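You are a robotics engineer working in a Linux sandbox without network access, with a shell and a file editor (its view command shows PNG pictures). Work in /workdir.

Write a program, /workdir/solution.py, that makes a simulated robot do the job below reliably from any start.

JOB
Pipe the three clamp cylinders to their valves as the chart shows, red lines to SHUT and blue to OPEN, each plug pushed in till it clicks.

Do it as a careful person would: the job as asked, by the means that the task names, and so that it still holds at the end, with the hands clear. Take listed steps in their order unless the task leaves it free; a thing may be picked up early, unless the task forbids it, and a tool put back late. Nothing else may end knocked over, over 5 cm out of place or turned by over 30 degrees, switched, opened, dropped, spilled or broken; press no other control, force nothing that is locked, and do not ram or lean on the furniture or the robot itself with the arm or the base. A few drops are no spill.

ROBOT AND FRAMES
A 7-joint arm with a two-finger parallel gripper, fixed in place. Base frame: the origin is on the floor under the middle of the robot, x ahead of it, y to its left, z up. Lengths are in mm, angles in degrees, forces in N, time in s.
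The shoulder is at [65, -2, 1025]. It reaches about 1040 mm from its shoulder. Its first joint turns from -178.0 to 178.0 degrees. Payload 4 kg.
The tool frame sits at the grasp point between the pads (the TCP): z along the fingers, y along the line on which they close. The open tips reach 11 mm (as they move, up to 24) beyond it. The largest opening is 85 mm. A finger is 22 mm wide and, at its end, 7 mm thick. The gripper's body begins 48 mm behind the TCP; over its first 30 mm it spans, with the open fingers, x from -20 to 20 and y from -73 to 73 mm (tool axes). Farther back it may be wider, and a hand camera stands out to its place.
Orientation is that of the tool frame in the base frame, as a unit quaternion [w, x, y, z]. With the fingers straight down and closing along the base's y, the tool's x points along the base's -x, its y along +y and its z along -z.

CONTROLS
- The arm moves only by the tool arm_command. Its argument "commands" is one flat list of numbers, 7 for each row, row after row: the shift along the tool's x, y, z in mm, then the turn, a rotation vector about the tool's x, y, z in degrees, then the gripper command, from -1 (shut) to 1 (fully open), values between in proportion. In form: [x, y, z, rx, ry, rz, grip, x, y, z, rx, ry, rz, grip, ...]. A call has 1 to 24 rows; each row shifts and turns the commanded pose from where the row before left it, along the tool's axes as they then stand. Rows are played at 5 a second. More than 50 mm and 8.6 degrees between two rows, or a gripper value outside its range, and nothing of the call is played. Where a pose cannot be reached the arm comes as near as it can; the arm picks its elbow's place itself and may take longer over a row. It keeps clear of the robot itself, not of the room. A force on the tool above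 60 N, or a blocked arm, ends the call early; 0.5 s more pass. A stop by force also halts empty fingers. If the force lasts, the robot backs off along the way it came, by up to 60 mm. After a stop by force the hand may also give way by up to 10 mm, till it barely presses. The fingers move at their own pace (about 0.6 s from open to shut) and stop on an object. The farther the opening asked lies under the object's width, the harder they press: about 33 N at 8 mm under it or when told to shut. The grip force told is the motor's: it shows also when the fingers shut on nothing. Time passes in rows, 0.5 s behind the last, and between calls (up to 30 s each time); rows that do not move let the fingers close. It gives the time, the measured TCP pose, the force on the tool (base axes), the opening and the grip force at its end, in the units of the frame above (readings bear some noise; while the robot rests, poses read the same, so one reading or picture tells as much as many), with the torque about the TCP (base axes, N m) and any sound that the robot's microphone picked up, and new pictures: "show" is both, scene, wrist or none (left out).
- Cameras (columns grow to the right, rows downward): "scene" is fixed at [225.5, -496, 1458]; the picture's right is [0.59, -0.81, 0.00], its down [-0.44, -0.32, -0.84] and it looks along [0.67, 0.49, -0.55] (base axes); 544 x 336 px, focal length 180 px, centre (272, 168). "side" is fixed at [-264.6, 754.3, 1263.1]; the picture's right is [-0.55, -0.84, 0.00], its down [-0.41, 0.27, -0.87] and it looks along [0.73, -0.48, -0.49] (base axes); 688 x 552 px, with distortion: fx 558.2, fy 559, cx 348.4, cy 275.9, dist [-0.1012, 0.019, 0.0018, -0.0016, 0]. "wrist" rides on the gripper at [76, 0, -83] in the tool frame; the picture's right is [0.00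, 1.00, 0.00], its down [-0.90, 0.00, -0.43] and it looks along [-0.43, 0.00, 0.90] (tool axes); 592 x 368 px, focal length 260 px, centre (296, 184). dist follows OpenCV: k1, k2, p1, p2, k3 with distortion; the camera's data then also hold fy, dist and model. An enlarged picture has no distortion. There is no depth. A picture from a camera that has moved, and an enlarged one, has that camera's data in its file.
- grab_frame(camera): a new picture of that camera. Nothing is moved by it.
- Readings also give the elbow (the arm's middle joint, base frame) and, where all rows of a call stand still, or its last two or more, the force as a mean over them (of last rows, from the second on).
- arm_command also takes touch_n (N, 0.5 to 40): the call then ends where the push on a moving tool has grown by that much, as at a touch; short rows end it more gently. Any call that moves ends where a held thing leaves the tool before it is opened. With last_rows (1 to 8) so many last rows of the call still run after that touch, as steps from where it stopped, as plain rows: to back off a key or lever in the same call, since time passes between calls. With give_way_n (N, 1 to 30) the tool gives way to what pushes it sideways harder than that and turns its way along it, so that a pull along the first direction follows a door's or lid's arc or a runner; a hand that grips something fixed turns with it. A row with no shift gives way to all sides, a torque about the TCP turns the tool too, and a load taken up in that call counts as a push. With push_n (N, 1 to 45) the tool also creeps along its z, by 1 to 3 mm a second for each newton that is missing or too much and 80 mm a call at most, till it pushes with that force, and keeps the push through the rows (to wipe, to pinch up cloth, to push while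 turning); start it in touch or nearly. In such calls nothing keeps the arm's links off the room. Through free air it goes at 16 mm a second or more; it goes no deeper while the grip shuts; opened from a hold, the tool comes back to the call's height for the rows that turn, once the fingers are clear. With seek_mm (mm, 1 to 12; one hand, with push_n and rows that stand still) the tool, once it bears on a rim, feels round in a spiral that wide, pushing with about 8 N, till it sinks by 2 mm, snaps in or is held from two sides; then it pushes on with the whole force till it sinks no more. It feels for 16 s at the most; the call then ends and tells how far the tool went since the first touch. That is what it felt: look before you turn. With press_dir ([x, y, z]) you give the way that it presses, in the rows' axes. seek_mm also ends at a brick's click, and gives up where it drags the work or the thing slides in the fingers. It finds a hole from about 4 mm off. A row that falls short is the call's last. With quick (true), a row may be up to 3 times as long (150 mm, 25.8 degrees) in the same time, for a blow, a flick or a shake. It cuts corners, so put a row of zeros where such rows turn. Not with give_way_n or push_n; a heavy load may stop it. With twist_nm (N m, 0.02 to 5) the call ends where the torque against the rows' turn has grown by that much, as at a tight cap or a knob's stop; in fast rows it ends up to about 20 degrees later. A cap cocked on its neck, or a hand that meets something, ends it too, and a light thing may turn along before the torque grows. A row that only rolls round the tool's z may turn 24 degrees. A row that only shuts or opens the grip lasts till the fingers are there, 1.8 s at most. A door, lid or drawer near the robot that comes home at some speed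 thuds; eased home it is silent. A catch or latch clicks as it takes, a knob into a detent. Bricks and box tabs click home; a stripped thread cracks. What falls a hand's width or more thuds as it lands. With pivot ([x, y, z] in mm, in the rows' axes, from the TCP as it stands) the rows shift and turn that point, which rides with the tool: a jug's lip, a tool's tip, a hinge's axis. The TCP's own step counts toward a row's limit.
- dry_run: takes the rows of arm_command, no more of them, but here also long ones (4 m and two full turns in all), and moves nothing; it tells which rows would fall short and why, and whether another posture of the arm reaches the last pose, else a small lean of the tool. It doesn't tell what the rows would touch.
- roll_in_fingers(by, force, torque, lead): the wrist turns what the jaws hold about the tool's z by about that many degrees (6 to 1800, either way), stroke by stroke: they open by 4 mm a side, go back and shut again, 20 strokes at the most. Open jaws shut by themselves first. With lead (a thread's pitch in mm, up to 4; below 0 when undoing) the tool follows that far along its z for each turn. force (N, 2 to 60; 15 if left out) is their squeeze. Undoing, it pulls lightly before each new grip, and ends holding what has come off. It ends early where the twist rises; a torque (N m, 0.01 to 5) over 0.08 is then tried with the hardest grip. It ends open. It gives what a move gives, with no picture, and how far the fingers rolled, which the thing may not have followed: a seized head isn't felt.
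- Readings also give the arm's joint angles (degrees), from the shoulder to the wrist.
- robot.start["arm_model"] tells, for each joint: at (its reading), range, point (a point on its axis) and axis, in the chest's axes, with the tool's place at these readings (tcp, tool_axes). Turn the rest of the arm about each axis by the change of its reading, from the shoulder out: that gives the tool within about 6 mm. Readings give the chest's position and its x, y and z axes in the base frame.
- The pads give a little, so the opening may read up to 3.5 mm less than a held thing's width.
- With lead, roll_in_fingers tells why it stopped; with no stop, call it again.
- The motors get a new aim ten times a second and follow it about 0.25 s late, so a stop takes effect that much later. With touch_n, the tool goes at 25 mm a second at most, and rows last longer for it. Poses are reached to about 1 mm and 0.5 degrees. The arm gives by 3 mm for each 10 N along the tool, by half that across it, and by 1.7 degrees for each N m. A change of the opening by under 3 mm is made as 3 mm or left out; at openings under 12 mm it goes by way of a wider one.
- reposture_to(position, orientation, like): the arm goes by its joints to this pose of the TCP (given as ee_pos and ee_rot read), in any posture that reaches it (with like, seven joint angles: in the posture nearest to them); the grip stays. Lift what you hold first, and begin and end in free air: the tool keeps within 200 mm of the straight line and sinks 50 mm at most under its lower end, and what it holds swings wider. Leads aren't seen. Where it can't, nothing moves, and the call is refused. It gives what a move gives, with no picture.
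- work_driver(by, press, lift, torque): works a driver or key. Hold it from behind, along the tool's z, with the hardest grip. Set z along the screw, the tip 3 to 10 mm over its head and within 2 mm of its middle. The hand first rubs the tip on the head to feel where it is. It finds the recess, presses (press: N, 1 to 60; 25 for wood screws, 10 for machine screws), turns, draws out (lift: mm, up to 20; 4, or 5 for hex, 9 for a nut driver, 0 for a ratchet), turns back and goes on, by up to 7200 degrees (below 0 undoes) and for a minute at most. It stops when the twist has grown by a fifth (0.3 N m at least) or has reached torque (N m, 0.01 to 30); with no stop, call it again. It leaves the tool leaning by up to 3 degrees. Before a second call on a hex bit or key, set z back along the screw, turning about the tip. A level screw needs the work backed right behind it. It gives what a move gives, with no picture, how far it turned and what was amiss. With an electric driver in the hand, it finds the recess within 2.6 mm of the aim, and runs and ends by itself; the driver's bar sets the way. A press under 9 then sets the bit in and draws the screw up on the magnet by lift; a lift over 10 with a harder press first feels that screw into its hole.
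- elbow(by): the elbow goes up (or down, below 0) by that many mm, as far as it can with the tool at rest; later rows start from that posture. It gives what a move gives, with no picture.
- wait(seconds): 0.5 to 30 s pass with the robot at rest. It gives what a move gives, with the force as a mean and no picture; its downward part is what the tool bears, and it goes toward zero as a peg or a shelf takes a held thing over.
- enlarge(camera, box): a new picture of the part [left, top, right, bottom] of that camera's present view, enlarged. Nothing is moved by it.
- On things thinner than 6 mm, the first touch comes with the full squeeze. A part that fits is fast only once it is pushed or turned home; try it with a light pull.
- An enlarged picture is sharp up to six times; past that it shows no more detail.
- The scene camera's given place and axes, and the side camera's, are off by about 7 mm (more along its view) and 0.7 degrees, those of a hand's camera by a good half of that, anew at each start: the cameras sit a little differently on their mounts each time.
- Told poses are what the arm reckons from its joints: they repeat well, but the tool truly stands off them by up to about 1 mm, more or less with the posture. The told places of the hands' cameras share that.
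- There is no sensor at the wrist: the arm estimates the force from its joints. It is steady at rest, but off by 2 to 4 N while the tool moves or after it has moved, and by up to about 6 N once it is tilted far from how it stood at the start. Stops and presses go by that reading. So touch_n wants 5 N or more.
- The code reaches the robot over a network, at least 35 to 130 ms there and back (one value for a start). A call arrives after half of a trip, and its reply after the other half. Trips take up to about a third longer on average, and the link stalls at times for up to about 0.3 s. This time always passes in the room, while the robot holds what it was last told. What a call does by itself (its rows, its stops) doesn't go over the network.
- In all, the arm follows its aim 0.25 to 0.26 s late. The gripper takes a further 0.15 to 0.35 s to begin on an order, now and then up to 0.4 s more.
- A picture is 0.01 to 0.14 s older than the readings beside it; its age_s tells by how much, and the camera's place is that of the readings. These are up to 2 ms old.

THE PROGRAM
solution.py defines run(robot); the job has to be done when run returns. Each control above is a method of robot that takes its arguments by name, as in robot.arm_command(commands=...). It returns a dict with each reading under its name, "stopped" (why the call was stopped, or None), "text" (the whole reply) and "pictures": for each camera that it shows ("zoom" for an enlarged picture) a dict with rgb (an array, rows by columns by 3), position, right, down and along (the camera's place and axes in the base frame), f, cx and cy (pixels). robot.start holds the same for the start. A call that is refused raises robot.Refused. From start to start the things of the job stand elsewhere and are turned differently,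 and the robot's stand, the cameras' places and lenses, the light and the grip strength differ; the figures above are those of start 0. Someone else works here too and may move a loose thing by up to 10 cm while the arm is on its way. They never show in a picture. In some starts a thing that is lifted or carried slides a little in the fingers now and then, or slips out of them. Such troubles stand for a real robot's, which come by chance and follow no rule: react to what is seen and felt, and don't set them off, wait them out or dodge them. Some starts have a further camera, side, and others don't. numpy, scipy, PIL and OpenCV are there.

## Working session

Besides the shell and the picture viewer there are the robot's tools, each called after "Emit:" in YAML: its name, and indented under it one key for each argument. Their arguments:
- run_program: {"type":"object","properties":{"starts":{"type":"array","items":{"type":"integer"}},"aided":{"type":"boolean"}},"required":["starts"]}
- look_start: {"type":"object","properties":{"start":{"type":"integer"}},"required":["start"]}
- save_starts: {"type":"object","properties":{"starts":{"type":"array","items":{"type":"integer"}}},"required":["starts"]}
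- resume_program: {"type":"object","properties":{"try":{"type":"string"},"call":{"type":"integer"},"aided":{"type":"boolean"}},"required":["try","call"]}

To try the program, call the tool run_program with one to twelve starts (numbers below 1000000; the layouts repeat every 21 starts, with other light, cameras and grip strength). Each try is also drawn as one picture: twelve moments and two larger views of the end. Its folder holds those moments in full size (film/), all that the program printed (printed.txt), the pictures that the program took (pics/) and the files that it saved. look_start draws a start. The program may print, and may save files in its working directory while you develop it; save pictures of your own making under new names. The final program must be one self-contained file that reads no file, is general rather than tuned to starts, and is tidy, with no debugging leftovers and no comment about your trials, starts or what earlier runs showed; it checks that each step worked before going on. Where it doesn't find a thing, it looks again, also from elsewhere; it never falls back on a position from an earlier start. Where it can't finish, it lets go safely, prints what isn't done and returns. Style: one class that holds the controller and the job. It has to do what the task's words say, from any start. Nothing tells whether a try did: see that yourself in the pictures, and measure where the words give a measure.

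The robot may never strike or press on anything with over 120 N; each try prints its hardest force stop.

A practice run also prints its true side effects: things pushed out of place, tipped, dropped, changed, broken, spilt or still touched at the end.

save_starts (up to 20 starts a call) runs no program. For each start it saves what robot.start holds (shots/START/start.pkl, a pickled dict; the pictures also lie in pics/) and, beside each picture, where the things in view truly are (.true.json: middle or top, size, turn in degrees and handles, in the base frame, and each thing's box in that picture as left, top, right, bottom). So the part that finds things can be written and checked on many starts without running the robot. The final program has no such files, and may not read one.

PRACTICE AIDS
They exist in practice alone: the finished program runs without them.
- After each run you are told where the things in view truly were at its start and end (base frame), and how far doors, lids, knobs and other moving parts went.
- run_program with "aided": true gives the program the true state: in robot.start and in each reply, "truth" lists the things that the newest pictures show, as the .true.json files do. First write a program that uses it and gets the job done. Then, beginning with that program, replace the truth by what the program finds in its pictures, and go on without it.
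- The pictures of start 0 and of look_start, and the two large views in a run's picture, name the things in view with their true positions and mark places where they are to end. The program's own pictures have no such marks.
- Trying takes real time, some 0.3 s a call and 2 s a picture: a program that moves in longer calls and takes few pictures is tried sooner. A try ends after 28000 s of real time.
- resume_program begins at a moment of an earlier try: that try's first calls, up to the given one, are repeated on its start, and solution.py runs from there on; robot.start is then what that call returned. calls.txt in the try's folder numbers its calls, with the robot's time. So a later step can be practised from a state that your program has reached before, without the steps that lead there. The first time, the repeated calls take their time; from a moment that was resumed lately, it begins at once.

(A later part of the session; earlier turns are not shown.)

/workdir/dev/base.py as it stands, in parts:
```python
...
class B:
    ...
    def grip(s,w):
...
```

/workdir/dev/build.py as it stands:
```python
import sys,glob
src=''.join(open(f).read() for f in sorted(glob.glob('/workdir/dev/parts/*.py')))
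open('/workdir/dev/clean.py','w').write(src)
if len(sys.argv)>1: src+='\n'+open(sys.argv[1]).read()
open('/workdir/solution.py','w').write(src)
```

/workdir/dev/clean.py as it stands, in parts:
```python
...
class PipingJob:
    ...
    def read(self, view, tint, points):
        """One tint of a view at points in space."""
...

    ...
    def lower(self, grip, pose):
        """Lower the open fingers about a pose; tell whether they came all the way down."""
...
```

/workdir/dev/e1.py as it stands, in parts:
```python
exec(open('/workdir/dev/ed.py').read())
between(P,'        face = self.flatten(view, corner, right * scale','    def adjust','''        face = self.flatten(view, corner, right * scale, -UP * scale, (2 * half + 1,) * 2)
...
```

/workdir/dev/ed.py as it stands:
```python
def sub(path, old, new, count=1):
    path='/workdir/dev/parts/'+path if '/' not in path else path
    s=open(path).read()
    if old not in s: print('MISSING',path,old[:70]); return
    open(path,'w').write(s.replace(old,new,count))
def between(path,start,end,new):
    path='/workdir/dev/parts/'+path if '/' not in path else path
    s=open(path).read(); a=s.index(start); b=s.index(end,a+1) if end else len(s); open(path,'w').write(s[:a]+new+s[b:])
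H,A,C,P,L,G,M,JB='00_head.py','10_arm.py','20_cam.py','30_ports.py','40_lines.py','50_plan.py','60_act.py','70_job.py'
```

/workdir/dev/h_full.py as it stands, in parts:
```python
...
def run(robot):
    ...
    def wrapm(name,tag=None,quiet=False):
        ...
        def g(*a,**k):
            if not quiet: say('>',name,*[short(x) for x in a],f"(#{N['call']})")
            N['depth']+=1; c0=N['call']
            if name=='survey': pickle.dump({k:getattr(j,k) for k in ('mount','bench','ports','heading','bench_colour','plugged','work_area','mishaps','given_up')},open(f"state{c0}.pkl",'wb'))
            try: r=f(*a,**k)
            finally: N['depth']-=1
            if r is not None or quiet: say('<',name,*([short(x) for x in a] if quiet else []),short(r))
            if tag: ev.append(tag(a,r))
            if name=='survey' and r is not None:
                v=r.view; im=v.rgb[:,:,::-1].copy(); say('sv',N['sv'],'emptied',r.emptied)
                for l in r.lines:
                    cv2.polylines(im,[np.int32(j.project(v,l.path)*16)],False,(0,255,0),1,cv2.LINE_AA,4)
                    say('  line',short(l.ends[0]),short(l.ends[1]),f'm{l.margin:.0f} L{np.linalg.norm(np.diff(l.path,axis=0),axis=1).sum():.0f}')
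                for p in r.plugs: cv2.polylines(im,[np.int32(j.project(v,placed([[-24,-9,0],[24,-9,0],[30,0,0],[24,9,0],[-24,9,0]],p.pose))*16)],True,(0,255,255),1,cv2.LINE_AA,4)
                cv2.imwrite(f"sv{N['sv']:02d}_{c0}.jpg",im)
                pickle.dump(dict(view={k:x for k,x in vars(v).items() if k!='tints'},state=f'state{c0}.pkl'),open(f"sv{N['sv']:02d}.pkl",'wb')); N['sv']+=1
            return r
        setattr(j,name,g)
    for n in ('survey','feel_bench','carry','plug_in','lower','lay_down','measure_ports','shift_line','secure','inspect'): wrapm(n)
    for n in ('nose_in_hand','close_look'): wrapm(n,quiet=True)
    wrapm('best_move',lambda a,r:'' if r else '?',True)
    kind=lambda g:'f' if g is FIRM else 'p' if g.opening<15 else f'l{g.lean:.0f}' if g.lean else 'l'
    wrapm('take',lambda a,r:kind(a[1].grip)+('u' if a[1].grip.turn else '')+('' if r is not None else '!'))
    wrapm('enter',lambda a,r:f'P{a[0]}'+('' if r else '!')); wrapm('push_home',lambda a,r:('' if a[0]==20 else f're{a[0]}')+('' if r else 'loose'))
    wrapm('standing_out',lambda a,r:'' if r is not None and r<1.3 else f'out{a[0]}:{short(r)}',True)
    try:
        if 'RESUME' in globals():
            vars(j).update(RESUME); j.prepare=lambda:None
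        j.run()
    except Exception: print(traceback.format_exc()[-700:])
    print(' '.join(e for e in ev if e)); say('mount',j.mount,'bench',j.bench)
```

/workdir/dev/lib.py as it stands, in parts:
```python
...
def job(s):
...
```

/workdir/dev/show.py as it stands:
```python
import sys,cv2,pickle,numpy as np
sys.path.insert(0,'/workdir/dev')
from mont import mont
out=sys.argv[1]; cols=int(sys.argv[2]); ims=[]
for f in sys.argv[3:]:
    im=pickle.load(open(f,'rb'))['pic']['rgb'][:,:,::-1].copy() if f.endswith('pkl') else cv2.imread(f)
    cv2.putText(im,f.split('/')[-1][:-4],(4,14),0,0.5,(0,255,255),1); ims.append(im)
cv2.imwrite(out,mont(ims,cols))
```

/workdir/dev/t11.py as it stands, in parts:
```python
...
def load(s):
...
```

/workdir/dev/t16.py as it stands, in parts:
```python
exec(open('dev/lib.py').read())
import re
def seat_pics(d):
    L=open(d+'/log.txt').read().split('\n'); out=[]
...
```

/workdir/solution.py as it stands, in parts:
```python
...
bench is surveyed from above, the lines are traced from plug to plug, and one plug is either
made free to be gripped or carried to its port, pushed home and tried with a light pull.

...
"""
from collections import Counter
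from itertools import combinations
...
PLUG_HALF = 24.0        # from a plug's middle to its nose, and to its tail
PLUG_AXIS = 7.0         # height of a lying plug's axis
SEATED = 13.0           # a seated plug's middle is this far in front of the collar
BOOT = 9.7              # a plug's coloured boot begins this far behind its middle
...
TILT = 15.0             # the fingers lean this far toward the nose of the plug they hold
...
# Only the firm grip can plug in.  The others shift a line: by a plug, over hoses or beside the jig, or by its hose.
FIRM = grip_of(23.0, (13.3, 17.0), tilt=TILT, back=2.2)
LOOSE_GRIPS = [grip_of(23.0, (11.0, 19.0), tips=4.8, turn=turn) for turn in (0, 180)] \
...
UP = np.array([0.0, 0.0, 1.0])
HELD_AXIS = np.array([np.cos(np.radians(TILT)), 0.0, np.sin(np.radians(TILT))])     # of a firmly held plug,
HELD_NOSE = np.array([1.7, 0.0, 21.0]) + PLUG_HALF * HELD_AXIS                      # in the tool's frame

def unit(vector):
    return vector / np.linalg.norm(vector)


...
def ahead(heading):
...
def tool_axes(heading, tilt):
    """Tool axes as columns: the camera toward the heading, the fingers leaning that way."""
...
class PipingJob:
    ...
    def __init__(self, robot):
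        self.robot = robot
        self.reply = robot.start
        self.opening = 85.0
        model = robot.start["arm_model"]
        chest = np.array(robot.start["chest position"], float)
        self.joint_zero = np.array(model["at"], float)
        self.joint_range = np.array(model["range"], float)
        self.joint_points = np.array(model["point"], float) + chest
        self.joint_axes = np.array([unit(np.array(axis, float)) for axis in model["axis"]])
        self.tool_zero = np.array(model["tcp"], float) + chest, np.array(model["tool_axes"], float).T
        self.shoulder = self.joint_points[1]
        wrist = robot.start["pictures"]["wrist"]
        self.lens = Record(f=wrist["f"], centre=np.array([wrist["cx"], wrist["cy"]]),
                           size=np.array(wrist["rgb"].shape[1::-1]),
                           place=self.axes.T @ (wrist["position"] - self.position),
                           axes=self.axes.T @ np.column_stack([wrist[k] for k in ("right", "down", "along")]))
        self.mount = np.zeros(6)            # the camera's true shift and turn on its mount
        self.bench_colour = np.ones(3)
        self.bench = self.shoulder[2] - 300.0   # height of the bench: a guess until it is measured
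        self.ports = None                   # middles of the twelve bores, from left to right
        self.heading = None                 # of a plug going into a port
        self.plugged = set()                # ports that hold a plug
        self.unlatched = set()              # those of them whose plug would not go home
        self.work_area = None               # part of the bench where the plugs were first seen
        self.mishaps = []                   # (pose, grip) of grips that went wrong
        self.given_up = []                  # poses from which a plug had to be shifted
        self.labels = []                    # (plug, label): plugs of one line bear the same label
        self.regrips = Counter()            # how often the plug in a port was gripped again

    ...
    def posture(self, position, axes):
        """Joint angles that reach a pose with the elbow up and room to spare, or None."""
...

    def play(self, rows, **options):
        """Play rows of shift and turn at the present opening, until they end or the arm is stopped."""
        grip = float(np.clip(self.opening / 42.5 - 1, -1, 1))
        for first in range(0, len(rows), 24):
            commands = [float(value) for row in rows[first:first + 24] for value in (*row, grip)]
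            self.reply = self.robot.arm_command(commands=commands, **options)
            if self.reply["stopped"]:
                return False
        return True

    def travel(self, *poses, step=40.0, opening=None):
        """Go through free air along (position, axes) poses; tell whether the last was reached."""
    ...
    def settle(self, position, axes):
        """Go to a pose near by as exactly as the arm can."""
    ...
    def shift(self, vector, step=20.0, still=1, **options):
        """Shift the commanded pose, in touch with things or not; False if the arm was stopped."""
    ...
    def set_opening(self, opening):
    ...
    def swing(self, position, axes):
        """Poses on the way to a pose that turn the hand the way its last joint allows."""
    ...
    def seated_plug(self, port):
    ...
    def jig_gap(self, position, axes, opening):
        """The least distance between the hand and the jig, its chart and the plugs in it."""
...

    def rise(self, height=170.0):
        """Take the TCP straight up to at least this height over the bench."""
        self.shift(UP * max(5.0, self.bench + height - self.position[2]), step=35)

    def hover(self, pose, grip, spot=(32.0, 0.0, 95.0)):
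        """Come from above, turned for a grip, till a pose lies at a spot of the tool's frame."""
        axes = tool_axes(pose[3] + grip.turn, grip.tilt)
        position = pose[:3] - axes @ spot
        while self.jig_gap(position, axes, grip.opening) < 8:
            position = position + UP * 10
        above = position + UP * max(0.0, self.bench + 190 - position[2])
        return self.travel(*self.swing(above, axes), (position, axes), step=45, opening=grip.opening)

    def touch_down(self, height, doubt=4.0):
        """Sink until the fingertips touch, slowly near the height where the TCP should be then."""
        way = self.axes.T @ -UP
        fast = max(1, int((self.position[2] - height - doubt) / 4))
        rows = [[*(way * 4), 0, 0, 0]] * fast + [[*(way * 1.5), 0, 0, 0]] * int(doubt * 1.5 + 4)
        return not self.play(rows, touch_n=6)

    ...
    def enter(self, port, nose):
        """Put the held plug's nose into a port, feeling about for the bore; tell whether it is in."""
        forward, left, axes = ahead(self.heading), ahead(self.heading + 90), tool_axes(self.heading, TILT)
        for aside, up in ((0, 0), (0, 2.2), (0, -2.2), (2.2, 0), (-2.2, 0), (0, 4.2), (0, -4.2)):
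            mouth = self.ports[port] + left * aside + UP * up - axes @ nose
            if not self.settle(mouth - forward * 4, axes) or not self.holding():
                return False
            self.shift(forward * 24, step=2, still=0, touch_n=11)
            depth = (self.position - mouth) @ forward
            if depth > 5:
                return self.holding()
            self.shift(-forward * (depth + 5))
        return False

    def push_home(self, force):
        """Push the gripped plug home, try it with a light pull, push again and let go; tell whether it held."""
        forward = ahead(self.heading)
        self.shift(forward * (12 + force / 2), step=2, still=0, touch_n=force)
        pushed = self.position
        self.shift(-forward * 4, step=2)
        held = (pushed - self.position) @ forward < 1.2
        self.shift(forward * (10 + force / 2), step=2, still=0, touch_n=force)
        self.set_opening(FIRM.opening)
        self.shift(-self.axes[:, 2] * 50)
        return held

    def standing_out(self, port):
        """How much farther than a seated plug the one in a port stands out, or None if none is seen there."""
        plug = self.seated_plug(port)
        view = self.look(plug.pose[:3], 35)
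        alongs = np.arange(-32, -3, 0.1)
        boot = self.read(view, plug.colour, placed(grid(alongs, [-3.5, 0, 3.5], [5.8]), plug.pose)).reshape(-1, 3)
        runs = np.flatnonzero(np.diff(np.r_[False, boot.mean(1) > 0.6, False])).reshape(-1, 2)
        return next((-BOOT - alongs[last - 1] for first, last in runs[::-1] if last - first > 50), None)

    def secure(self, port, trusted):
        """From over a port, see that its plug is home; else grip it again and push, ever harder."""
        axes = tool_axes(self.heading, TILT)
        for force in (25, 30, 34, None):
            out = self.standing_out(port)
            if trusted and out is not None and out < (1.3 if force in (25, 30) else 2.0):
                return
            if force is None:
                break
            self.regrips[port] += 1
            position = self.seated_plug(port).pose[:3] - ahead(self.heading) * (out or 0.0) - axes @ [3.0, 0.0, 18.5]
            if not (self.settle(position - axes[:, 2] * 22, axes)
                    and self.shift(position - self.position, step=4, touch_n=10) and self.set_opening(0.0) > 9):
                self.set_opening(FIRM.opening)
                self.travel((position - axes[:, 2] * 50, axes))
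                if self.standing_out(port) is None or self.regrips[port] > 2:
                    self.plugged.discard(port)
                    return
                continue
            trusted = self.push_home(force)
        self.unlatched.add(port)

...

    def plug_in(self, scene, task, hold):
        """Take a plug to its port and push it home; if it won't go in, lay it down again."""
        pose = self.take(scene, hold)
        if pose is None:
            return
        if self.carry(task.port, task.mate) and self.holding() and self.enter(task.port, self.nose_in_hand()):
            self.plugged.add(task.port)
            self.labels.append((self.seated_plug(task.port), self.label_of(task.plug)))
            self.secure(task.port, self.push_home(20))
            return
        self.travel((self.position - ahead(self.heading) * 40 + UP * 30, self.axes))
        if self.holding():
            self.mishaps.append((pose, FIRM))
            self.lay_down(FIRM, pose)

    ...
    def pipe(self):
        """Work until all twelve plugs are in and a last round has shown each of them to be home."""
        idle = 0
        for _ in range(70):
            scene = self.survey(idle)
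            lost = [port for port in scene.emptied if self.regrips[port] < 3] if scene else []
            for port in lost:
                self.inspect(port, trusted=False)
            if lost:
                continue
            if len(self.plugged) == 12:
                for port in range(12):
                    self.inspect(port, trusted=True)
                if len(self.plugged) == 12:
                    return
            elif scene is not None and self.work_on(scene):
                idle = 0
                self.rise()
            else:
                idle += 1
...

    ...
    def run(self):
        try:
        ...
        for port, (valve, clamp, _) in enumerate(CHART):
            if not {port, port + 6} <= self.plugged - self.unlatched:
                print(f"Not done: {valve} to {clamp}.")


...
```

View /workdir/dev/v.png

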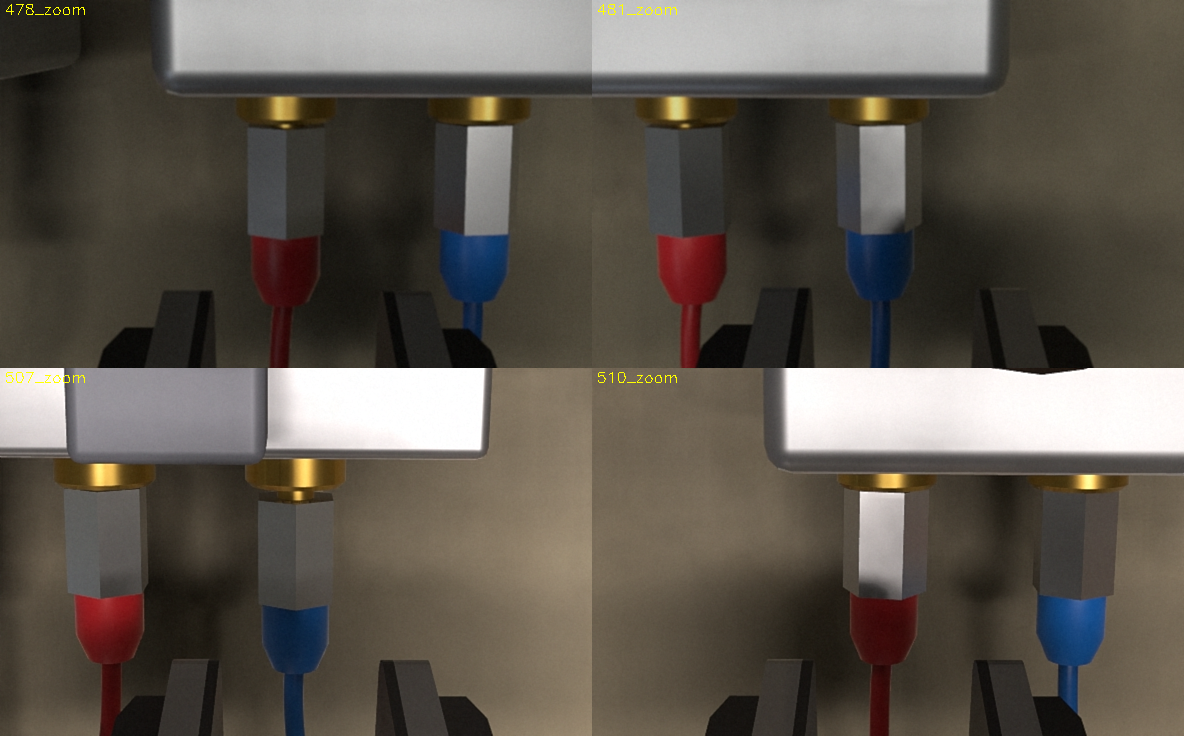

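```bash
cd /workdir; grep -n -B3 -A3 -m2 "out of reach" runs/016_start4/log.txt | cut -c1-230; grep -c "out of reach" runs/01[456]*/log.txt; cat runs/016_start4/printed.txt | tail -3; python3 - <<'EOF'
exec(open('dev/lib.py').read())
for s in range(21):
    j=job(s); T=json.load(open(glob.glob(f'shots/{s}/pics/*scene*.true.json')[0]))
    T=T if isinstance(T,list) else T.get('things',T)
    if s==0: print([t['name'] for t in T][:30], T[0])
    P=np.array([t['centre'] for t in T if 'clamp' in t['name'].lower() or 'plug' in t['name']])
    print(s,j.shoulder.round(),np.sort(np.linalg.norm((P-j.shoulder)[:,:2],axis=1))[[0,-3,-2,-1]].round())
EOF
```

```text
202- < best_move  task B[537 -39 -77]s1.37->7 m32 22.0 move g(t0 l21 u0 o21)@[537 -39 -77] to [523 -76 -77] rest [527 -76 -86] w29
203- > shift_line  task B[537 -39 -77]s1.37->7 m32 move g(t0 l21 u0 o21)@[537 -39 -77] to [523 -76 -77] rest [527 -76 -86] w29 (#116)
204-  > take  g(t0 l21 u0 o21)@[537 -39 -77] (#116)
205:   #117 15  [494.5 -51.6 194.5] F [ 0. -0.  2.] w 20.7 t 189 J 39 -38 106 -37  out of reach, approached as far as the arm can: row 12 (row 12: joint 4 at its end (1 is at the shoulder); short by 14.0 mm and 3.0 degrees)
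206- #118 2  [494.3 -52.4 199.6] F [-0.  0.  0.] w 21.2 t 190 J 39 -38 106 -37  
207- > survey 0 (#118)
208-  #119 13  [ 245.7 -195.7  354.2] F [1. 1. 0.] w 85.1 t 193 J 31 -14 70 35  
--
216- < best_move  task B[536 -39 -77]s1.37->7 m40 22.0 move g(t0 l14 u0 o21)@[536 -39 -77] to [523 -76 -77] rest [527 -76 -86] w29
217- > shift_line  task B[536 -39 -77]s1.37->7 m40 move g(t0 l14 u0 o21)@[536 -39 -77] to [523 -76 -77] rest [527 -76 -86] w29 (#121)
218-  > take  g(t0 l14 u0 o21)@[536 -39 -77] (#121)
219:   #122 15  [496.6 -51.9 193.1] F [0. 0. 1.] w 20.7 t 199 J 50 -49 106 -37  out of reach, approached as far as the arm can: row 12 (row 12: joint 4 at its end (1 is at the shoulder); short by 11.0 mm and 2.0 degrees)
220- #123 2  [496.4 -52.6 198.2] F [1. 1. 1.] w 20.7 t 200 J 50 -50 107 -38  
221- > survey 0 (#123)
222-  #124 13  [ 246.2 -195.7  353.2] F [ 2. -1.  2.] w 84.9 t 204 J 47 -18 70 39  
runs/014_start0/log.txt:0
runs/015_start1/log.txt:0
runs/015_start15/log.txt:0
runs/015_start5/log.txt:0
runs/015_start9/log.txt:0
runs/016_start12/log.txt:0
runs/016_start4/log.txt:6
runs/016_start5/log.txt:1
runs/016_start7/log.txt:0
f P2 f P8 l21 f P1 l21! l14! l14u! l21u! l28! p f P7 f P6 f P0 f P9 f P3 f P11 f <the held thing left the> l f P5 f P4 f P10
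['red air line', 'red air plug', 'red air plug', 'red air line', 'red air plug', 'red air plug', 'red air line', 'red air plug', 'red air plug', 'blue air line', 'blue air plug', 'blue air plug', 'blue air line', 'blue air plug', 'blue air plug', 'blue air line'] {'name': 'red air line', 'centre': [348.0, 256.0, 743.0], 'corners': [[161.0, 441.0, 747.0], [535.0, 70.0, 747.0], [535.0, 70.0, 747.0], [161.0, 441.0, 747.0]], 'top_z': 748.0, 'box': [98, 224, 217, 240]}
0 [  65.   -2. 1025.] [458. 608. 619. 647.]
1 [  62.   -5. 1025.] [434. 614. 715. 728.]
2 [  65.   -3. 1025.] [297. 626. 681. 685.]
3 [  65.   -0. 1025.] [414. 627. 649. 715.]
4 [  57.   -4. 1025.] [408. 639. 658. 709.]
5 [  58.   -5. 1025.] [437. 685. 685. 798.]
6 [  57.   -4. 1025.] [402. 647. 679. 695.]
7 [  65.   -1. 1025.] [425. 654. 677. 819.]
8 [  64.    3. 1025.] [385. 619. 636. 698.]
9 [  58.   -5. 1025.] [358. 615. 623. 660.]
10 [  60.   -5. 1025.] [301. 565. 596. 642.]
11 [  59.   -5. 1025.] [420. 638. 652. 678.]
12 [  63.   -4. 1025.] [442. 661. 675. 689.]
13 [  61.   -5. 1025.] [370. 620. 683. 711.]
14 [  56.   -4. 1025.] [367. 623. 623. 706.]
15 [  64.   -3. 1025.] [477. 631. 641. 741.]
16 [  62.   -5. 1025.] [354. 536. 606. 621.]
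17 [  65.   -1. 1025.] [332. 637. 673. 717.]
18 [  60.   -6. 1025.] [471. 592. 618. 666.]
19 [  64.   -4. 1024.] [355. 564. 566. 567.]
20 [  57.   -5. 1025.] [314. 564. 573. 645.]
```

```bash
cd /workdir; cat > dev/e2.py <<'EOF'
exec(open('/workdir/dev/ed.py').read())
sub(H,'SEATED = 13.0 ','SEATED = 10.0 ')
sub(H,'tilt=TILT, back=2.2)','tilt=TILT, back=3.2)')
between(H,'HELD_AXIS = ','\n\ndef unit','''# The axis of a firmly held plug and the tip of its nose, in the tool's frame.
HELD_AXIS = np.array([np.cos(np.radians(TILT)), 0.0, np.sin(np.radians(TILT))])
HELD_NOSE = np.array([-0.4, 0.0, 20.4]) + (PLUG_HALF + FIRM.back) * HELD_AXIS
''')
sub(H,'''made free to be gripped or carried to its port, pushed home and tried with a light pull.''','''made free to be gripped or carried to its port and pushed in till its click is heard.''')
sub(A,'''        self.unlatched = set()              # those of them whose plug would not go home
''','''        self.latched = set()                # those of them whose plug has clicked home
        self.clicked = False                # whether a click was heard since the last push began
''')
sub(A,'''        self.regrips = Counter()            # how often the plug in a port was gripped again''','''        self.inspections = Counter()        # how often a port seemed to have lost its plug''')
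sub(A,'''            if self.reply["stopped"]:
                return False
''','''            self.clicked |= re.search(r"heard.*(snap|click)", self.reply["text"]) is not None
            if self.reply["stopped"]:
                return False
''')
sub(H,'from collections import Counter','import re\nfrom collections import Counter')
sub(A,'''    def play(self''','''    def within_reach(self, position, axes):
        """A position, drawn in toward the shoulder as far as the arm needs to reach it."""
        places = position + np.outer(range(0, 250, 10), unit((self.shoulder - position) * [1, 1, 0]))
        return next((place for place in places if self.posture(place, axes) is not None), position)

    def play(self''')
between(M,'    def rise','    def touch_down','''    def rise(self, height=170.0):
        """Take the TCP up to at least this height over the bench."""
        lift = max(5.0, self.bench + height - self.position[2])
        way = [self.within_reach(self.position + UP * lift * part, self.axes) for part in (0.5, 1)]
        self.travel(*((place, self.axes) for place in way), step=35)

    def hover(self, pose, grip, spot=(32.0, 0.0, 95.0)):
        """Come from above, turned for a grip, till a pose lies at about a spot of the tool's frame."""
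        axes = tool_axes(pose[3] + grip.turn, grip.tilt)
        for lift in range(0, 200, 10):
            position = self.within_reach(pose[:3] - axes @ spot + UP * lift, axes)
            if self.jig_gap(position, axes, grip.opening) > 8:
                above = self.within_reach(position + UP * max(0.0, self.bench + 190 - position[2]), axes)
                return self.travel(*self.swing(above, axes), (position, axes), step=45, opening=grip.opening)
        return False

''')
sub(M,'''        for aside, up in ((0, 0), (0, 2.2)''','''        self.clicked = False
        for aside, up in ((0, 0), (0, 2.2)''')
between(M,'    def push_home','    def standing_out','''    def push_home(self, port):
        """Push the gripped plug, ever harder, till it clicks, then once more to its stop, and let go."""
        forward = ahead(self.heading)
        for force in (26, 32, 38):
            if not self.clicked:
                self.shift(forward * (12 + force / 2), step=2, still=0, touch_n=force)
        if self.clicked:
            self.shift(forward * 20, step=2, still=0, touch_n=20)
            self.latched.add(port)
        self.set_opening(FIRM.opening)
        self.shift(-self.axes[:, 2] * 50)

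''')
between(M,'    def secure','    def plug_in','''    def secure(self, port):
        """From over a port, see that its plug has clicked and is home; else grip it again and push."""
        axes = tool_axes(self.heading, TILT)
        for _ in range(3):
            out = self.standing_out(port)
            if out is not None and out > 2.5:
                self.latched.discard(port)
            if out is not None and port in self.latched:
                return
            self.clicked = False
            position = self.seated_plug(port).pose[:3] - ahead(self.heading) * (out or 0.0) - axes @ [4.0, 0.0, 18.8]
            if self.settle(position - axes[:, 2] * 22, axes) \\
                    and self.shift(position - self.position, step=4, touch_n=10) and self.set_opening(0.0) > 9:
                self.push_home(port)
                if port in self.latched:
                    return
            else:
                self.set_opening(FIRM.opening)
                self.travel((position - axes[:, 2] * 50, axes))
                if out is None:
                    self.plugged.discard(port)
                    self.latched.discard(port)
                    return

    def inspect(self, port):
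        """Go over a port and make sure of its plug."""
        if self.hover(self.seated_plug(port).pose, FIRM, (2.0, 0.0, 71.0)):
            self.secure(port)
        self.rise()

''')
sub(M,'''            self.secure(task.port, self.push_home(20))
''','''            self.push_home(task.port)
            self.secure(task.port)
''')
sub(JB,'self.regrips[port] < 3] if scene else []','self.inspections[port] < 2] if scene else []')
sub(JB,'''                self.inspect(port, trusted=False)
''','''                self.inspections[port] += 1
                self.inspect(port)
''')
sub(JB,'self.inspect(port, trusted=True)','self.inspect(port)')
sub(JB,'<= self.plugged - self.unlatched','<= self.latched')
sub('/workdir/dev/h_full.py',"wrapm('push_home',lambda a,r:('' if a[0]==20 else f're{a[0]}')+('' if r else 'loose'))","wrapm('push_home',lambda a,r:'' if j.clicked else 'NOCLICK')")
sub('/workdir/dev/h_full.py',"r<1.3 else","r<1.6 else")
sub('/workdir/dev/h_full.py',"'plugged','work_area'","'plugged','latched','work_area'")
sub('/workdir/dev/h_full.py',"[:70]","[:70].split(' was asked')[0]")
EOF
python3 dev/e2.py; python3 dev/build.py dev/h_full.py; python3 -c "import ast;ast.parse(open('/workdir/solution.py').read())"
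```

```text
(no output)
```

Emit:
run_program:
  starts: [7,4,2,3]
  aided: true

```text
start 7: the program ran to its end; ended at 964 s after 637 calls; force stops 2, the hardest at 60 N; side effects: none; picture: runs/017_start7/film.png
truly, at the start (base frame, mm): red air line middle [432.0, 187.0, 743.0]; red air plug middle [232.0, 390.0, 747.0], turned 45.0 degrees; red air plug middle [632.0, -16.0, 747.0], turned 45.0 degrees; red air line middle [474.0, 266.0, 743.0]; red air plug middle [285.0, 479.0, 747.0], turned 42.0 degrees; red air plug middle [664.0, 54.0, 747.0], turned 42.0 degrees; red air line middle [528.0, 319.0, 744.0]; red air plug middle [337.0, 527.0, 747.0], turned 41.0 degrees; red air plug middle [711.0, 103.0, 747.0], turned 52.0 degrees; blue air line middle [536.0, 136.0, 743.0]; blue air plug middle [334.0, 336.0, 747.0], turned 45.0 degrees; blue air plug middle [739.0, -64.0, 747.0], turned 45.0 degrees; blue air line middle [653.0, 190.0, 743.0]; blue air plug middle [424.0, 354.0, 747.0], turned 47.0 degrees; blue air plug middle [884.0, 25.0, 747.0], turned 55.0 degrees; blue air line middle [630.0, 281.0, 743.0]
truly, at the end (base frame, mm): red air line middle [448.0, 285.0, 757.0]; red air plug middle [436.0, 486.0, 779.0], turned -42.0 degrees; red air plug middle [642.0, 278.0, 780.0], turned 135.0 degrees; red air line middle [566.0, 192.0, 758.0]; red air plug middle [538.0, 384.0, 780.0], turned -43.0 degrees; red air plug middle [784.0, 138.0, 780.0], turned 136.0 degrees; red air line middle [520.0, 224.0, 757.0]; red air plug middle [487.0, 435.0, 780.0], turned -44.0 degrees; red air plug middle [713.0, 208.0, 780.0], turned 137.0 degrees; blue air line middle [600.0, 149.0, 758.0]; blue air plug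 middle [563.0, 358.0, 780.0], turned -44.0 degrees; blue air plug middle [810.0, 112.0, 780.0], turned 164.0 degrees; blue air line middle [549.0, 198.0, 754.0]; blue air plug middle [512.0, 409.0, 780.0], turned -44.0 degrees; blue air plug middle [739.0, 183.0, 780.0], turned 137.0 degrees; blue air line middle [631.0, 282.0, 743.0]
Stopped: too many tries failed.
Not done: 1B to clamp 1 OPEN.
f! f! f P8 NOCLICK out8:5.1 f P2 NOCLICK out2:5.2 <the force on the tool p> NOCLICK out2:3.4 <the force on the tool p> NOCLICK out2:3.3 ? ? p f P3 NOCLICK out3:5.3 out3:5.2 NOCLICK out3:3.7 l21 f P9 <the arm was blocked (ha> NOCLICK out9:2.2 ? l28! ? ? f P4 NOCLICK out4:4.8 NOCLICK out4:4.2 l f P10 NOCLICK out10:4.9 NOCLICK out10:4.1 ? ? f P5 f P11 f P6 <the arm was blocked (ha> NOCLICK out6:5.1 f P0 NOCLICK out0:4.9 NOCLICK out0:3.6 ? ? ? ? ? ? ? ? ? ? ? ? ? ? ? ? p! ? ? ? ? ? ? ? ? p! ? ? ? ? ? ? ? ? ? ? ? ? ? ? ? ? p! ? ? ? ? ? ? ? ? ? ? ? ? ? ? ? ? p! ? ? ? ? ? ? ? ? ? ? ? ? ? ? ? ? p! ? ? ? ? ? ? ? ? p! ? ? ? ? ? ? ? ? ? ? ? ? ? ? ? ? p! ? ? ? ? ? ? ? ? ? ? ? ? ? ?

start 4: the program ran to its end; ended at 572 s after 375 calls; force stops 0; side effects: none; picture: runs/017_start4/film.png
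truly, at the start (base frame, mm): red air line middle [445.0, 153.0, 743.0]; red air plug middle [246.0, 357.0, 747.0], turned 44.0 degrees; red air plug middle [643.0, -52.0, 747.0], turned 44.0 degrees; red air line middle [439.0, 316.0, 743.0]; red air plug middle [255.0, 533.0, 747.0], turned 40.0 degrees; red air plug middle [623.0, 99.0, 747.0], turned 39.0 degrees; red air line middle [561.0, 251.0, 743.0]; red air plug middle [359.0, 451.0, 747.0], turned 45.0 degrees; red air plug middle [764.0, 50.0, 747.0], turned 45.0 degrees; blue air line middle [519.0, 114.0, 743.0]; blue air plug middle [331.0, 328.0, 747.0], turned 41.0 degrees; blue air plug middle [708.0, -99.0, 747.0], turned 41.0 degrees; blue air line middle [467.0, 240.0, 743.0]; blue air plug middle [242.0, 415.0, 747.0], turned 52.0 degrees; blue air plug middle [692.0, 65.0, 747.0], turned 52.0 degrees; blue air line middle [623.0, 269.0, 743.0]
truly, at the end (base frame, mm): red air line middle [574.0, 175.0, 759.0]; red air plug middle [538.0, 384.0, 780.0], turned -44.0 degrees; red air plug middle [784.0, 138.0, 780.0], turned 137.0 degrees; red air line middle [451.0, 296.0, 756.0]; red air plug middle [436.0, 486.0, 780.0], turned -44.0 degrees; red air plug middle [643.0, 279.0, 780.0], turned -63.0 degrees; red air line middle [511.0, 231.0, 756.0]; red air plug middle [487.0, 435.0, 780.0], turned -44.0 degrees; red air plug middle [713.0, 209.0, 780.0], turned 136.0 degrees; blue air line middle [602.0, 149.0, 757.0]; blue air plug middle [563.0, 358.0, 779.0], turned -43.0 degrees; blue air plug middle [810.0, 112.0, 780.0], turned 137.0 degrees; blue air line middle [526.0, 219.0, 756.0]; blue air plug middle [513.0, 409.0, 780.0], turned -43.0 degrees; blue air plug middle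 [739.0, 183.0, 780.0], turned 137.0 degrees; blue air line middle [502.0, 253.0, 755.0]
f P2 f P8 l21 f P1 l14 f P7 f P6 f P0 f P9 f P3 f P5 f P11 f <the held thing left the> f P4 f P10

start 2: the program ran to its end; ended at 675 s after 414 calls; force stops 0; side effects: none; picture: runs/017_start2/film.png
truly, at the start (base frame, mm): red air line middle [387.0, 109.0, 743.0]; red air plug middle [206.0, 328.0, 747.0], turned 38.0 degrees; red air plug middle [565.0, -107.0, 747.0], turned 52.0 degrees; red air line middle [474.0, 92.0, 744.0]; red air plug middle [274.0, 288.0, 747.0], turned 48.0 degrees; red air plug middle [685.0, -90.0, 747.0], turned 34.0 degrees; red air line middle [541.0, 150.0, 743.0]; red air plug middle [337.0, 349.0, 747.0], turned 46.0 degrees; red air plug middle [744.0, -50.0, 747.0], turned 46.0 degrees; blue air line middle [444.0, 54.0, 744.0]; blue air plug middle [232.0, 242.0, 747.0], turned 47.0 degrees; blue air plug middle [648.0, -143.0, 747.0], turned 43.0 degrees; blue air line middle [546.0, 35.0, 743.0]; blue air plug middle [365.0, 249.0, 747.0], turned 44.0 degrees; blue air plug middle [727.0, -179.0, 747.0], turned 42.0 degrees; blue air line middle [667.0, 106.0, 743.0]
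truly, at the end (base frame, mm): red air line middle [569.0, 41.0, 762.0]; red air plug middle [538.0, 242.0, 779.0], turned -42.0 degrees; red air plug middle [783.0, -5.0, 780.0], turned 134.0 degrees; red air line middle [466.0, 138.0, 757.0]; red air plug middle [436.0, 344.0, 780.0], turned -43.0 degrees; red air plug middle [643.0, 138.0, 780.0], turned 136.0 degrees; red air line middle [510.0, 96.0, 753.0]; red air plug middle [487.0, 293.0, 780.0], turned -44.0 degrees; red air plug middle [713.0, 67.0, 780.0], turned 135.0 degrees; blue air line middle [474.0, 120.0, 758.0]; blue air plug middle [462.0, 319.0, 780.0], turned -43.0 degrees; blue air plug middle [668.0, 112.0, 780.0], turned 136.0 degrees; blue air line middle [529.0, 75.0, 756.0]; blue air plug middle [513.0, 268.0, 780.0], turned -44.0 degrees; blue air plug middle [738.0, 41.0, 779.0], turned 136.0 degrees; blue air line middle [667.0, 106.0, 743.0]
Stopped: no plug that is left can be seen and gripped.
Not done: 3B to clamp 3 OPEN.
? f P8 NOCLICK out8:2.9 f P2 f P3 l l l l l l f P9 f P0 f P6 f P7 NOCLICK out7:2.9 f P1 f P4 f P10 out10:2.3 ? ? ? ? ? ? ? ? ? ? ? ? p! ? ? ? ? ? ? ? ? ? ? ? ? ? ? ? ? ? ?

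start 3: the program ran to its end; ended at 649 s after 411 calls; force stops 0; side effects: none; picture: runs/017_start3/film.png
truly, at the start (base frame, mm): red air line middle [415.0, 181.0, 743.0]; red air plug middle [216.0, 385.0, 747.0], turned 44.0 degrees; red air plug middle [613.0, -23.0, 747.0], turned 44.0 degrees; red air line middle [399.0, 314.0, 743.0]; red air plug middle [195.0, 513.0, 747.0], turned 46.0 degrees; red air plug middle [604.0, 115.0, 747.0], turned 46.0 degrees; red air line middle [503.0, 338.0, 743.0]; red air plug middle [305.0, 543.0, 747.0], turned 44.0 degrees; red air plug middle [700.0, 133.0, 747.0], turned 44.0 degrees; blue air line middle [488.0, 182.0, 743.0]; blue air plug middle [284.0, 381.0, 747.0], turned 46.0 degrees; blue air plug middle [692.0, -16.0, 747.0], turned 46.0 degrees; blue air line middle [570.0, 208.0, 743.0]; blue air plug middle [361.0, 402.0, 747.0], turned 47.0 degrees; blue air plug middle [780.0, 15.0, 747.0], turned 47.0 degrees; blue air line middle [628.0, 276.0, 743.0]
truly, at the end (base frame, mm): red air line middle [537.0, 211.0, 760.0]; red air plug middle [503.0, 419.0, 780.0], turned -42.0 degrees; red air plug middle [749.0, 173.0, 780.0], turned 136.0 degrees; red air line middle [466.0, 280.0, 758.0]; red air plug middle [452.0, 470.0, 780.0], turned -43.0 degrees; red air plug middle [678.0, 244.0, 780.0], turned 137.0 degrees; red air line middle [427.0, 313.0, 757.0]; red air plug middle [401.0, 521.0, 780.0], turned -43.0 degrees; red air plug middle [607.0, 315.0, 780.0], turned 136.0 degrees; blue air line middle [562.0, 188.0, 758.0]; blue air plug middle [528.0, 394.0, 780.0], turned -43.0 degrees; blue air plug middle [774.0, 148.0, 780.0], turned 136.0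 degrees; blue air line middle [458.0, 289.0, 754.0]; blue air plug middle [426.0, 496.0, 780.0], turned -43.0 degrees; blue air plug middle [633.0, 289.0, 780.0], turned 136.0 degrees; blue air line middle [501.0, 246.0, 756.0]
f P0 f P6 l21 f P3 l21 f P9 f P1 f P7 f <the held thing left the> f P2 l f P8 f P11 l f P5 f <the held thing left the> f P4 f P10
```

```bash
cd /workdir; grep -A62 -m1 "> carry 8" runs/017_start7/log.txt | cut -c1-170 | grep -v "line [RB]"; grep -A42 -m1 "> carry 2" runs/017_start7/log.txt | cut -c1-190
```

```text
  > carry 8 R[-101  -51   87]s1.29 (#52)
   #53 21  [391.8 -53.3  59.8] F [ 2. -2. -3.] w 16.4 t 92 J -20 11 41 25  
  < carry True
   #54 truth [391.8 -45.6  39.9] 134.0 90 in tool [ 2.3  0.  21.2]
  < nose_in_hand [24.8  0.3 27.2]
  > enter 8 [24.8  0.3 27.2] (#54)
   #55 2  [391.5 -35.7  59.7] F [ 2. -2. -1.] w 16.0 t 93 J -19 11 43 25  
   #56 2  [391.5 -34.7  59.4] F [ 1. -1. -2.] w 16.0 t 94 J -19 11 43 24  
   #57 12 11 [391.5 -22.2  59.8] F [ 1. -1. -1.] w 16.0 t 96 J -19 11 45 24 row 10: F 
  < enter True
  > push_home 8 (#57)
   #58 13 26 [391.8 -15.2  57.7] F [ 1. -3. -2.] w 16.0 t 99 J -18 11 50 24 row 12: F 
   #59 14 32 [392.3 -13.7  57.9] F [  0. -32.  10.] w 16.0 t 102 J -18 11 58 24  
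   #60 16 38 [392.2 -12.3  58.8] F [ 0. -4.  2.] w 16.0 t 106 J -16 11 67 24 row 16: the arm was blocked (hand on something outside); the commanded stops so far: 1
   #61 1  [392.2 -11.9  58.2] F [ 1. -1. -0.] w 23.6 t 108 J -16 11 67 24  stops so far: 1
   #62 4  [394.6 -15.4 108. ] F [ 0. -1. -1.] w 23.6 t 109 J -17 11 73 24  stops so far: 1
  > secure 8 (#62)
    #63 truth [391.8 -14.5  39.9] 135.0 90 in tool [-4.4  0.1 68. ]
   < standing_out 8 5.1
   #64 3  [392.1 -29.4  78.8] F [-0. -2. -0.] w 23.6 t 110 J -26 19 47 19  stops so far: 1
   #65 7 10 [391.5 -23.6  56.5] F [ 0. -1. -1.] w 23.6 t 112 J -26 20 45 19  stops so far: 1
   #66 1  [391.5 -23.8  56.6] F [-0. -1. -1.] w 16.0 t 114 J -26 20 45 19  stops so far: 1
   > push_home 8 (#66)
    #67 13 26 [391.6 -15.2  55.2] F [ 0. -3. -0.] w 16.0 t 117 J -25 19 49 19 row 13: F heard: snap stops so far: 1
    #68 10 20 [391.7 -15.   55.1] F [ 1. -2.  2.] w 16.0 t 118 J -25 19 50 19 row 7: F stops so far: 1
    #69 1  [392.3 -14.7  55.2] F [ 1. -1. -1.] w 22.8 t 120 J -25 19 50 19  stops so far: 1
    #70 4  [391.9 -25.4 103.5] F [ 1. -2. -1.] w 22.8 t 122 J -26 18 54 20  stops so far: 1
 #71 3  [391.9 -25.6 170.6] F [ 3. -1. -1.] w 22.8 t 123 J -27 16 62 21  stops so far: 1
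 > survey 0 (#71)
  #72 10  [ 246.4 -198.1  352.6] F [ 1. -2. -1.] w 85.2 t 125 J -35 2 67 21  stops so far: 1
 < survey 
 sv 4 emptied []
 > plug_in  task R[-85 -52  78]s1.31->2 m17 FIRM@[-85 -52  78] (#74)
  > take  FIRM@[-85 -52  78] (#74)
   #75 16  [-31.2 -63.2  91.1] F [ 1. -3. -2.] w 22.8 t 131 J -44 26 51 53  stops so far: 1
    #76 truth [-83.4 -51.2   6.9] 32.0 90 in tool [29.7  1.1 95.2]
   < close_look  FIRM@[-85 -52  78] [-82 -52  77]
   > lower FIRM [-82 -52  77] (#76)
    #77 5  [-74.5 -53.6  50.3] F [ 1. -1. -1.] w 22.8 t 133 J -40 28 45 48  stops so far: 1
    #78 2  [-74.5 -53.1  44.9] F [ 1. -3. -1.] w 22.8 t 134 J -41 28 45 48  stops so far: 1
    #79 2  [-73.7 -53.9  46.6] F [ 1. -2. -0.] w 22.8 t 135 J -40 28 46 48  stops so far: 1
    #80 2  [-75.3 -54.   45.4] F [ 0. -1. -1.] w 22.8 t 136 J -40 28 46 48  stops so far: 1
    #81 13 6 [-75.1 -54.5  25.9] F [ 2. -1. -0.] w 22.8 t 139 J -39 28 43 48 row 11: F stops so far: 1
    #82 2  [-74.9 -54.3  27. ] F [ 1. -1. -1.] w 22.8 t 140 J -39 28 44 48  stops so far: 1
   < lower True
   #83 1  [-74.5 -53.7  27. ] F [-0. -2. -1.] w 16.0 t 141 J -40 28 43 48  stops so far: 1
  < take [-82 -52  77]
  > carry 2 R[392 -10   0]p8 (#83)
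   #84 23  [ 71.6 -54.3  59.4] F [ 1. -3. -0.] w 16.0 t 146 J -8 13 27 -12  stops so far: 1
  < carry True
   #85 truth [ 72.2 -45.6  39.9] -46.0 89 in tool [ 3.5  0.5 21.1]
  < nose_in_hand [25.8  0.2 27.4]
  > enter 2 [25.8  0.2 27.4] (#85)
   #86 2  [ 71.9 -35.8  60. ] F [-0.  0. -1.] w 16.0 t 147 J -8 12 28 -10  stops so far: 1
   #87 12 11 [ 71.6 -23.6  59.5] F [ 2. -1. -3.] w 16.0 t 150 J -9 12 30 -10 row 10: F stops so far: 1
  < enter True
  > push_home 2 (#87)
  > carry 2 R[392 -10   0]p8 (#83)
   #84 23  [ 71.6 -54.3  59.4] F [ 1. -3. -0.] w 16.0 t 146 J -8 13 27 -12  stops so far: 1
  < carry True
   #85 truth [ 72.2 -45.6  39.9] -46.0 89 in tool [ 3.5  0.5 21.1]
  < nose_in_hand [25.8  0.2 27.4]
  > enter 2 [25.8  0.2 27.4] (#85)
   #86 2  [ 71.9 -35.8  60. ] F [-0.  0. -1.] w 16.0 t 147 J -8 12 28 -10  stops so far: 1
   #87 12 11 [ 71.6 -23.6  59.5] F [ 2. -1. -3.] w 16.0 t 150 J -9 12 30 -10 row 10: F stops so far: 1
  < enter True
  > push_home 2 (#87)
   #88 13 26 [ 71.7 -15.4  57.7] F [-1. -3.  0.] w 16.0 t 153 J -9 12 34 -9 row 13: F stops so far: 1
   #89 14 32 [ 71.6 -13.8  57.7] F [ -1. -32.  13.] w 16.0 t 156 J -10 11 42 -9  stops so far: 1
   #90 16 38 [ 71.6 -12.1  58.3] F [-0. -6.  0.] w 16.0 t 160 J -10 10 51 -8 row 16: the arm was blocked (hand on something outside); the commanded stops so far: 2
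   #91 1  [ 71.8 -11.2  57.6] F [ 1. -2.  1.] w 22.4 t 161 J -10 10 51 -8  stops so far: 2
   #92 4  [ 71.4 -15.4 107.9] F [ 1. -0. -3.] w 22.4 t 162 J -10 10 57 -7  stops so far: 2
  > secure 2 (#92)
    #93 truth [ 71.5 -13.7  39.9] -46.0 89 in tool [-3.3 -0.5 67.9]
   < standing_out 2 5.2
   #94 3  [ 71.6 -29.7  78. ] F [ 2. -1. -1.] w 22.4 t 164 J -15 20 33 -17  stops so far: 2
   #95 7 10 [ 71.7 -24.3  57.2] F [ 2. -2.  0.] w 22.4 t 166 J -14 20 30 -17  stops so far: 2
   #96 1  [ 71.6 -24.3  57.3] F [ 1. -2.  0.] w 16.0 t 167 J -14 20 30 -17  stops so far: 2
   > push_home 2 (#96)
    #97 13 26 [ 71.9 -15.2  54.1] F [ 1. -2.  0.] w 16.0 t 170 J -15 20 35 -16 row 13: F stops so far: 2
    #98 14 32 [ 71.8 -14.6  54.5] F [ 1. -3.  3.] w 16.0 t 172 J -15 19 38 -15 row 10: F stops so far: 2
    #99 16 38 [ 71.3 -13.   54.1] F [ -1. -30.  13.] w 16.0 t 176 J -16 18 47 -13  stops so far: 2
    #100 1  [69.8 -5.7 47.1] F [ 1. -4. -1.] w 22.8 t 178 J -16 18 44 -13 row 1: the force on the tool passed its limit at 60 N (the readings ar stops so far: 3, the hardest at 60 N
    #101 4  [ 69.9 -12.3  98.3] F [ 0. -1. -1.] w 23.6 t 179 J -17 17 49 -12  stops so far: 3, the hardest at 60 N
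    #102 truth [ 72.2 -13.   38.9] -43.0 91 in tool [-9.4  2.3 58.7]
   < standing_out 2 3.4
   #103 3  [ 72.1 -27.3  77.7] F [ 1. -0. -1.] w 23.2 t 182 J -15 19 32 -16  stops so far: 3, the hardest at 60 N
   #104 2  [ 71.9 -28.7  78. ] F [ 2. -2. -2.] w 23.2 t 183 J -14 19 33 -16  stops so far: 3, the hardest at 60 N
   #105 2  [ 71.4 -27.   78.9] F [ 2. -2.  1.] w 23.2 t 184 J -15 19 32 -16  stops so far: 3, the hardest at 60 N
   #106 7 10 [ 72.8 -23.   56.9] F [ 1. -3. -1.] w 23.2 t 186 J -14 20 30 -16  stops so far: 3, the hardest at 60 N
   #107 1  [ 71.7 -22.3  58.8] F [-0. -3.  1.] w 14.8 t 187 J -14 20 30 -16  stops so far: 3, the hardest at 60 N
   > push_home 2 (#107)
    #108 13 26 [ 71.7 -15.5  56.7] F [ 2. -2.  0.] w 14.0 t 190 J -15 19 35 -15 row 12: F stops so far: 3, the hardest at 60 N
    #109 14 32 [ 71.7 -14.2  57.2] F [ 3. -2.  2.] w 14.0 t 194 J -15 18 42 -13 row 14: F stops so far: 3, the hardest at 60 N
    #110 16 38 [ 71.6 -12.3  58.1] F [ -2. -32.  15.] w 14.0 t 198 J -16 17 51 -12  stops so far: 3, the hardest at 60 N
    #111 1  [ 74.4 -12.3  53.2] F [ -1. -30.   9.] w 20.8 t 199 J -16 17 50 -12  stops so far: 3, the hardest at 60 N
    #112 4  [70.7 -5.  71.6] F [ 0. -2.  3.] w 22.8 t 201 J -16 16 52 -11 row 4: the force on the tool passed its limit at 60 N (the readings ar stops so far: 4, the hardest at 60 N
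    #113 truth [ 72.2 -11.6  39.9] -44.0 90 in tool [-9.4  1.6 31. ]
   < standing_out 2 3.3
   #114 3  [ 71.6 -29.2  76.7] F [ 1. -1. -1.] w 22.8 t 202 J -14 19 32 -16  stops so far: 4, the hardest at 60 N
```

```bash
cd /workdir; python3 dev/show.py dev/v.png 1 runs/017_start7/sv00*.jpg $(ls runs/017_start7/sv*.jpg | tail -1) runs/017_start2/sv00*.jpg $(ls runs/017_start2/sv*.jpg | tail -1)
```

```text
(no output)
```

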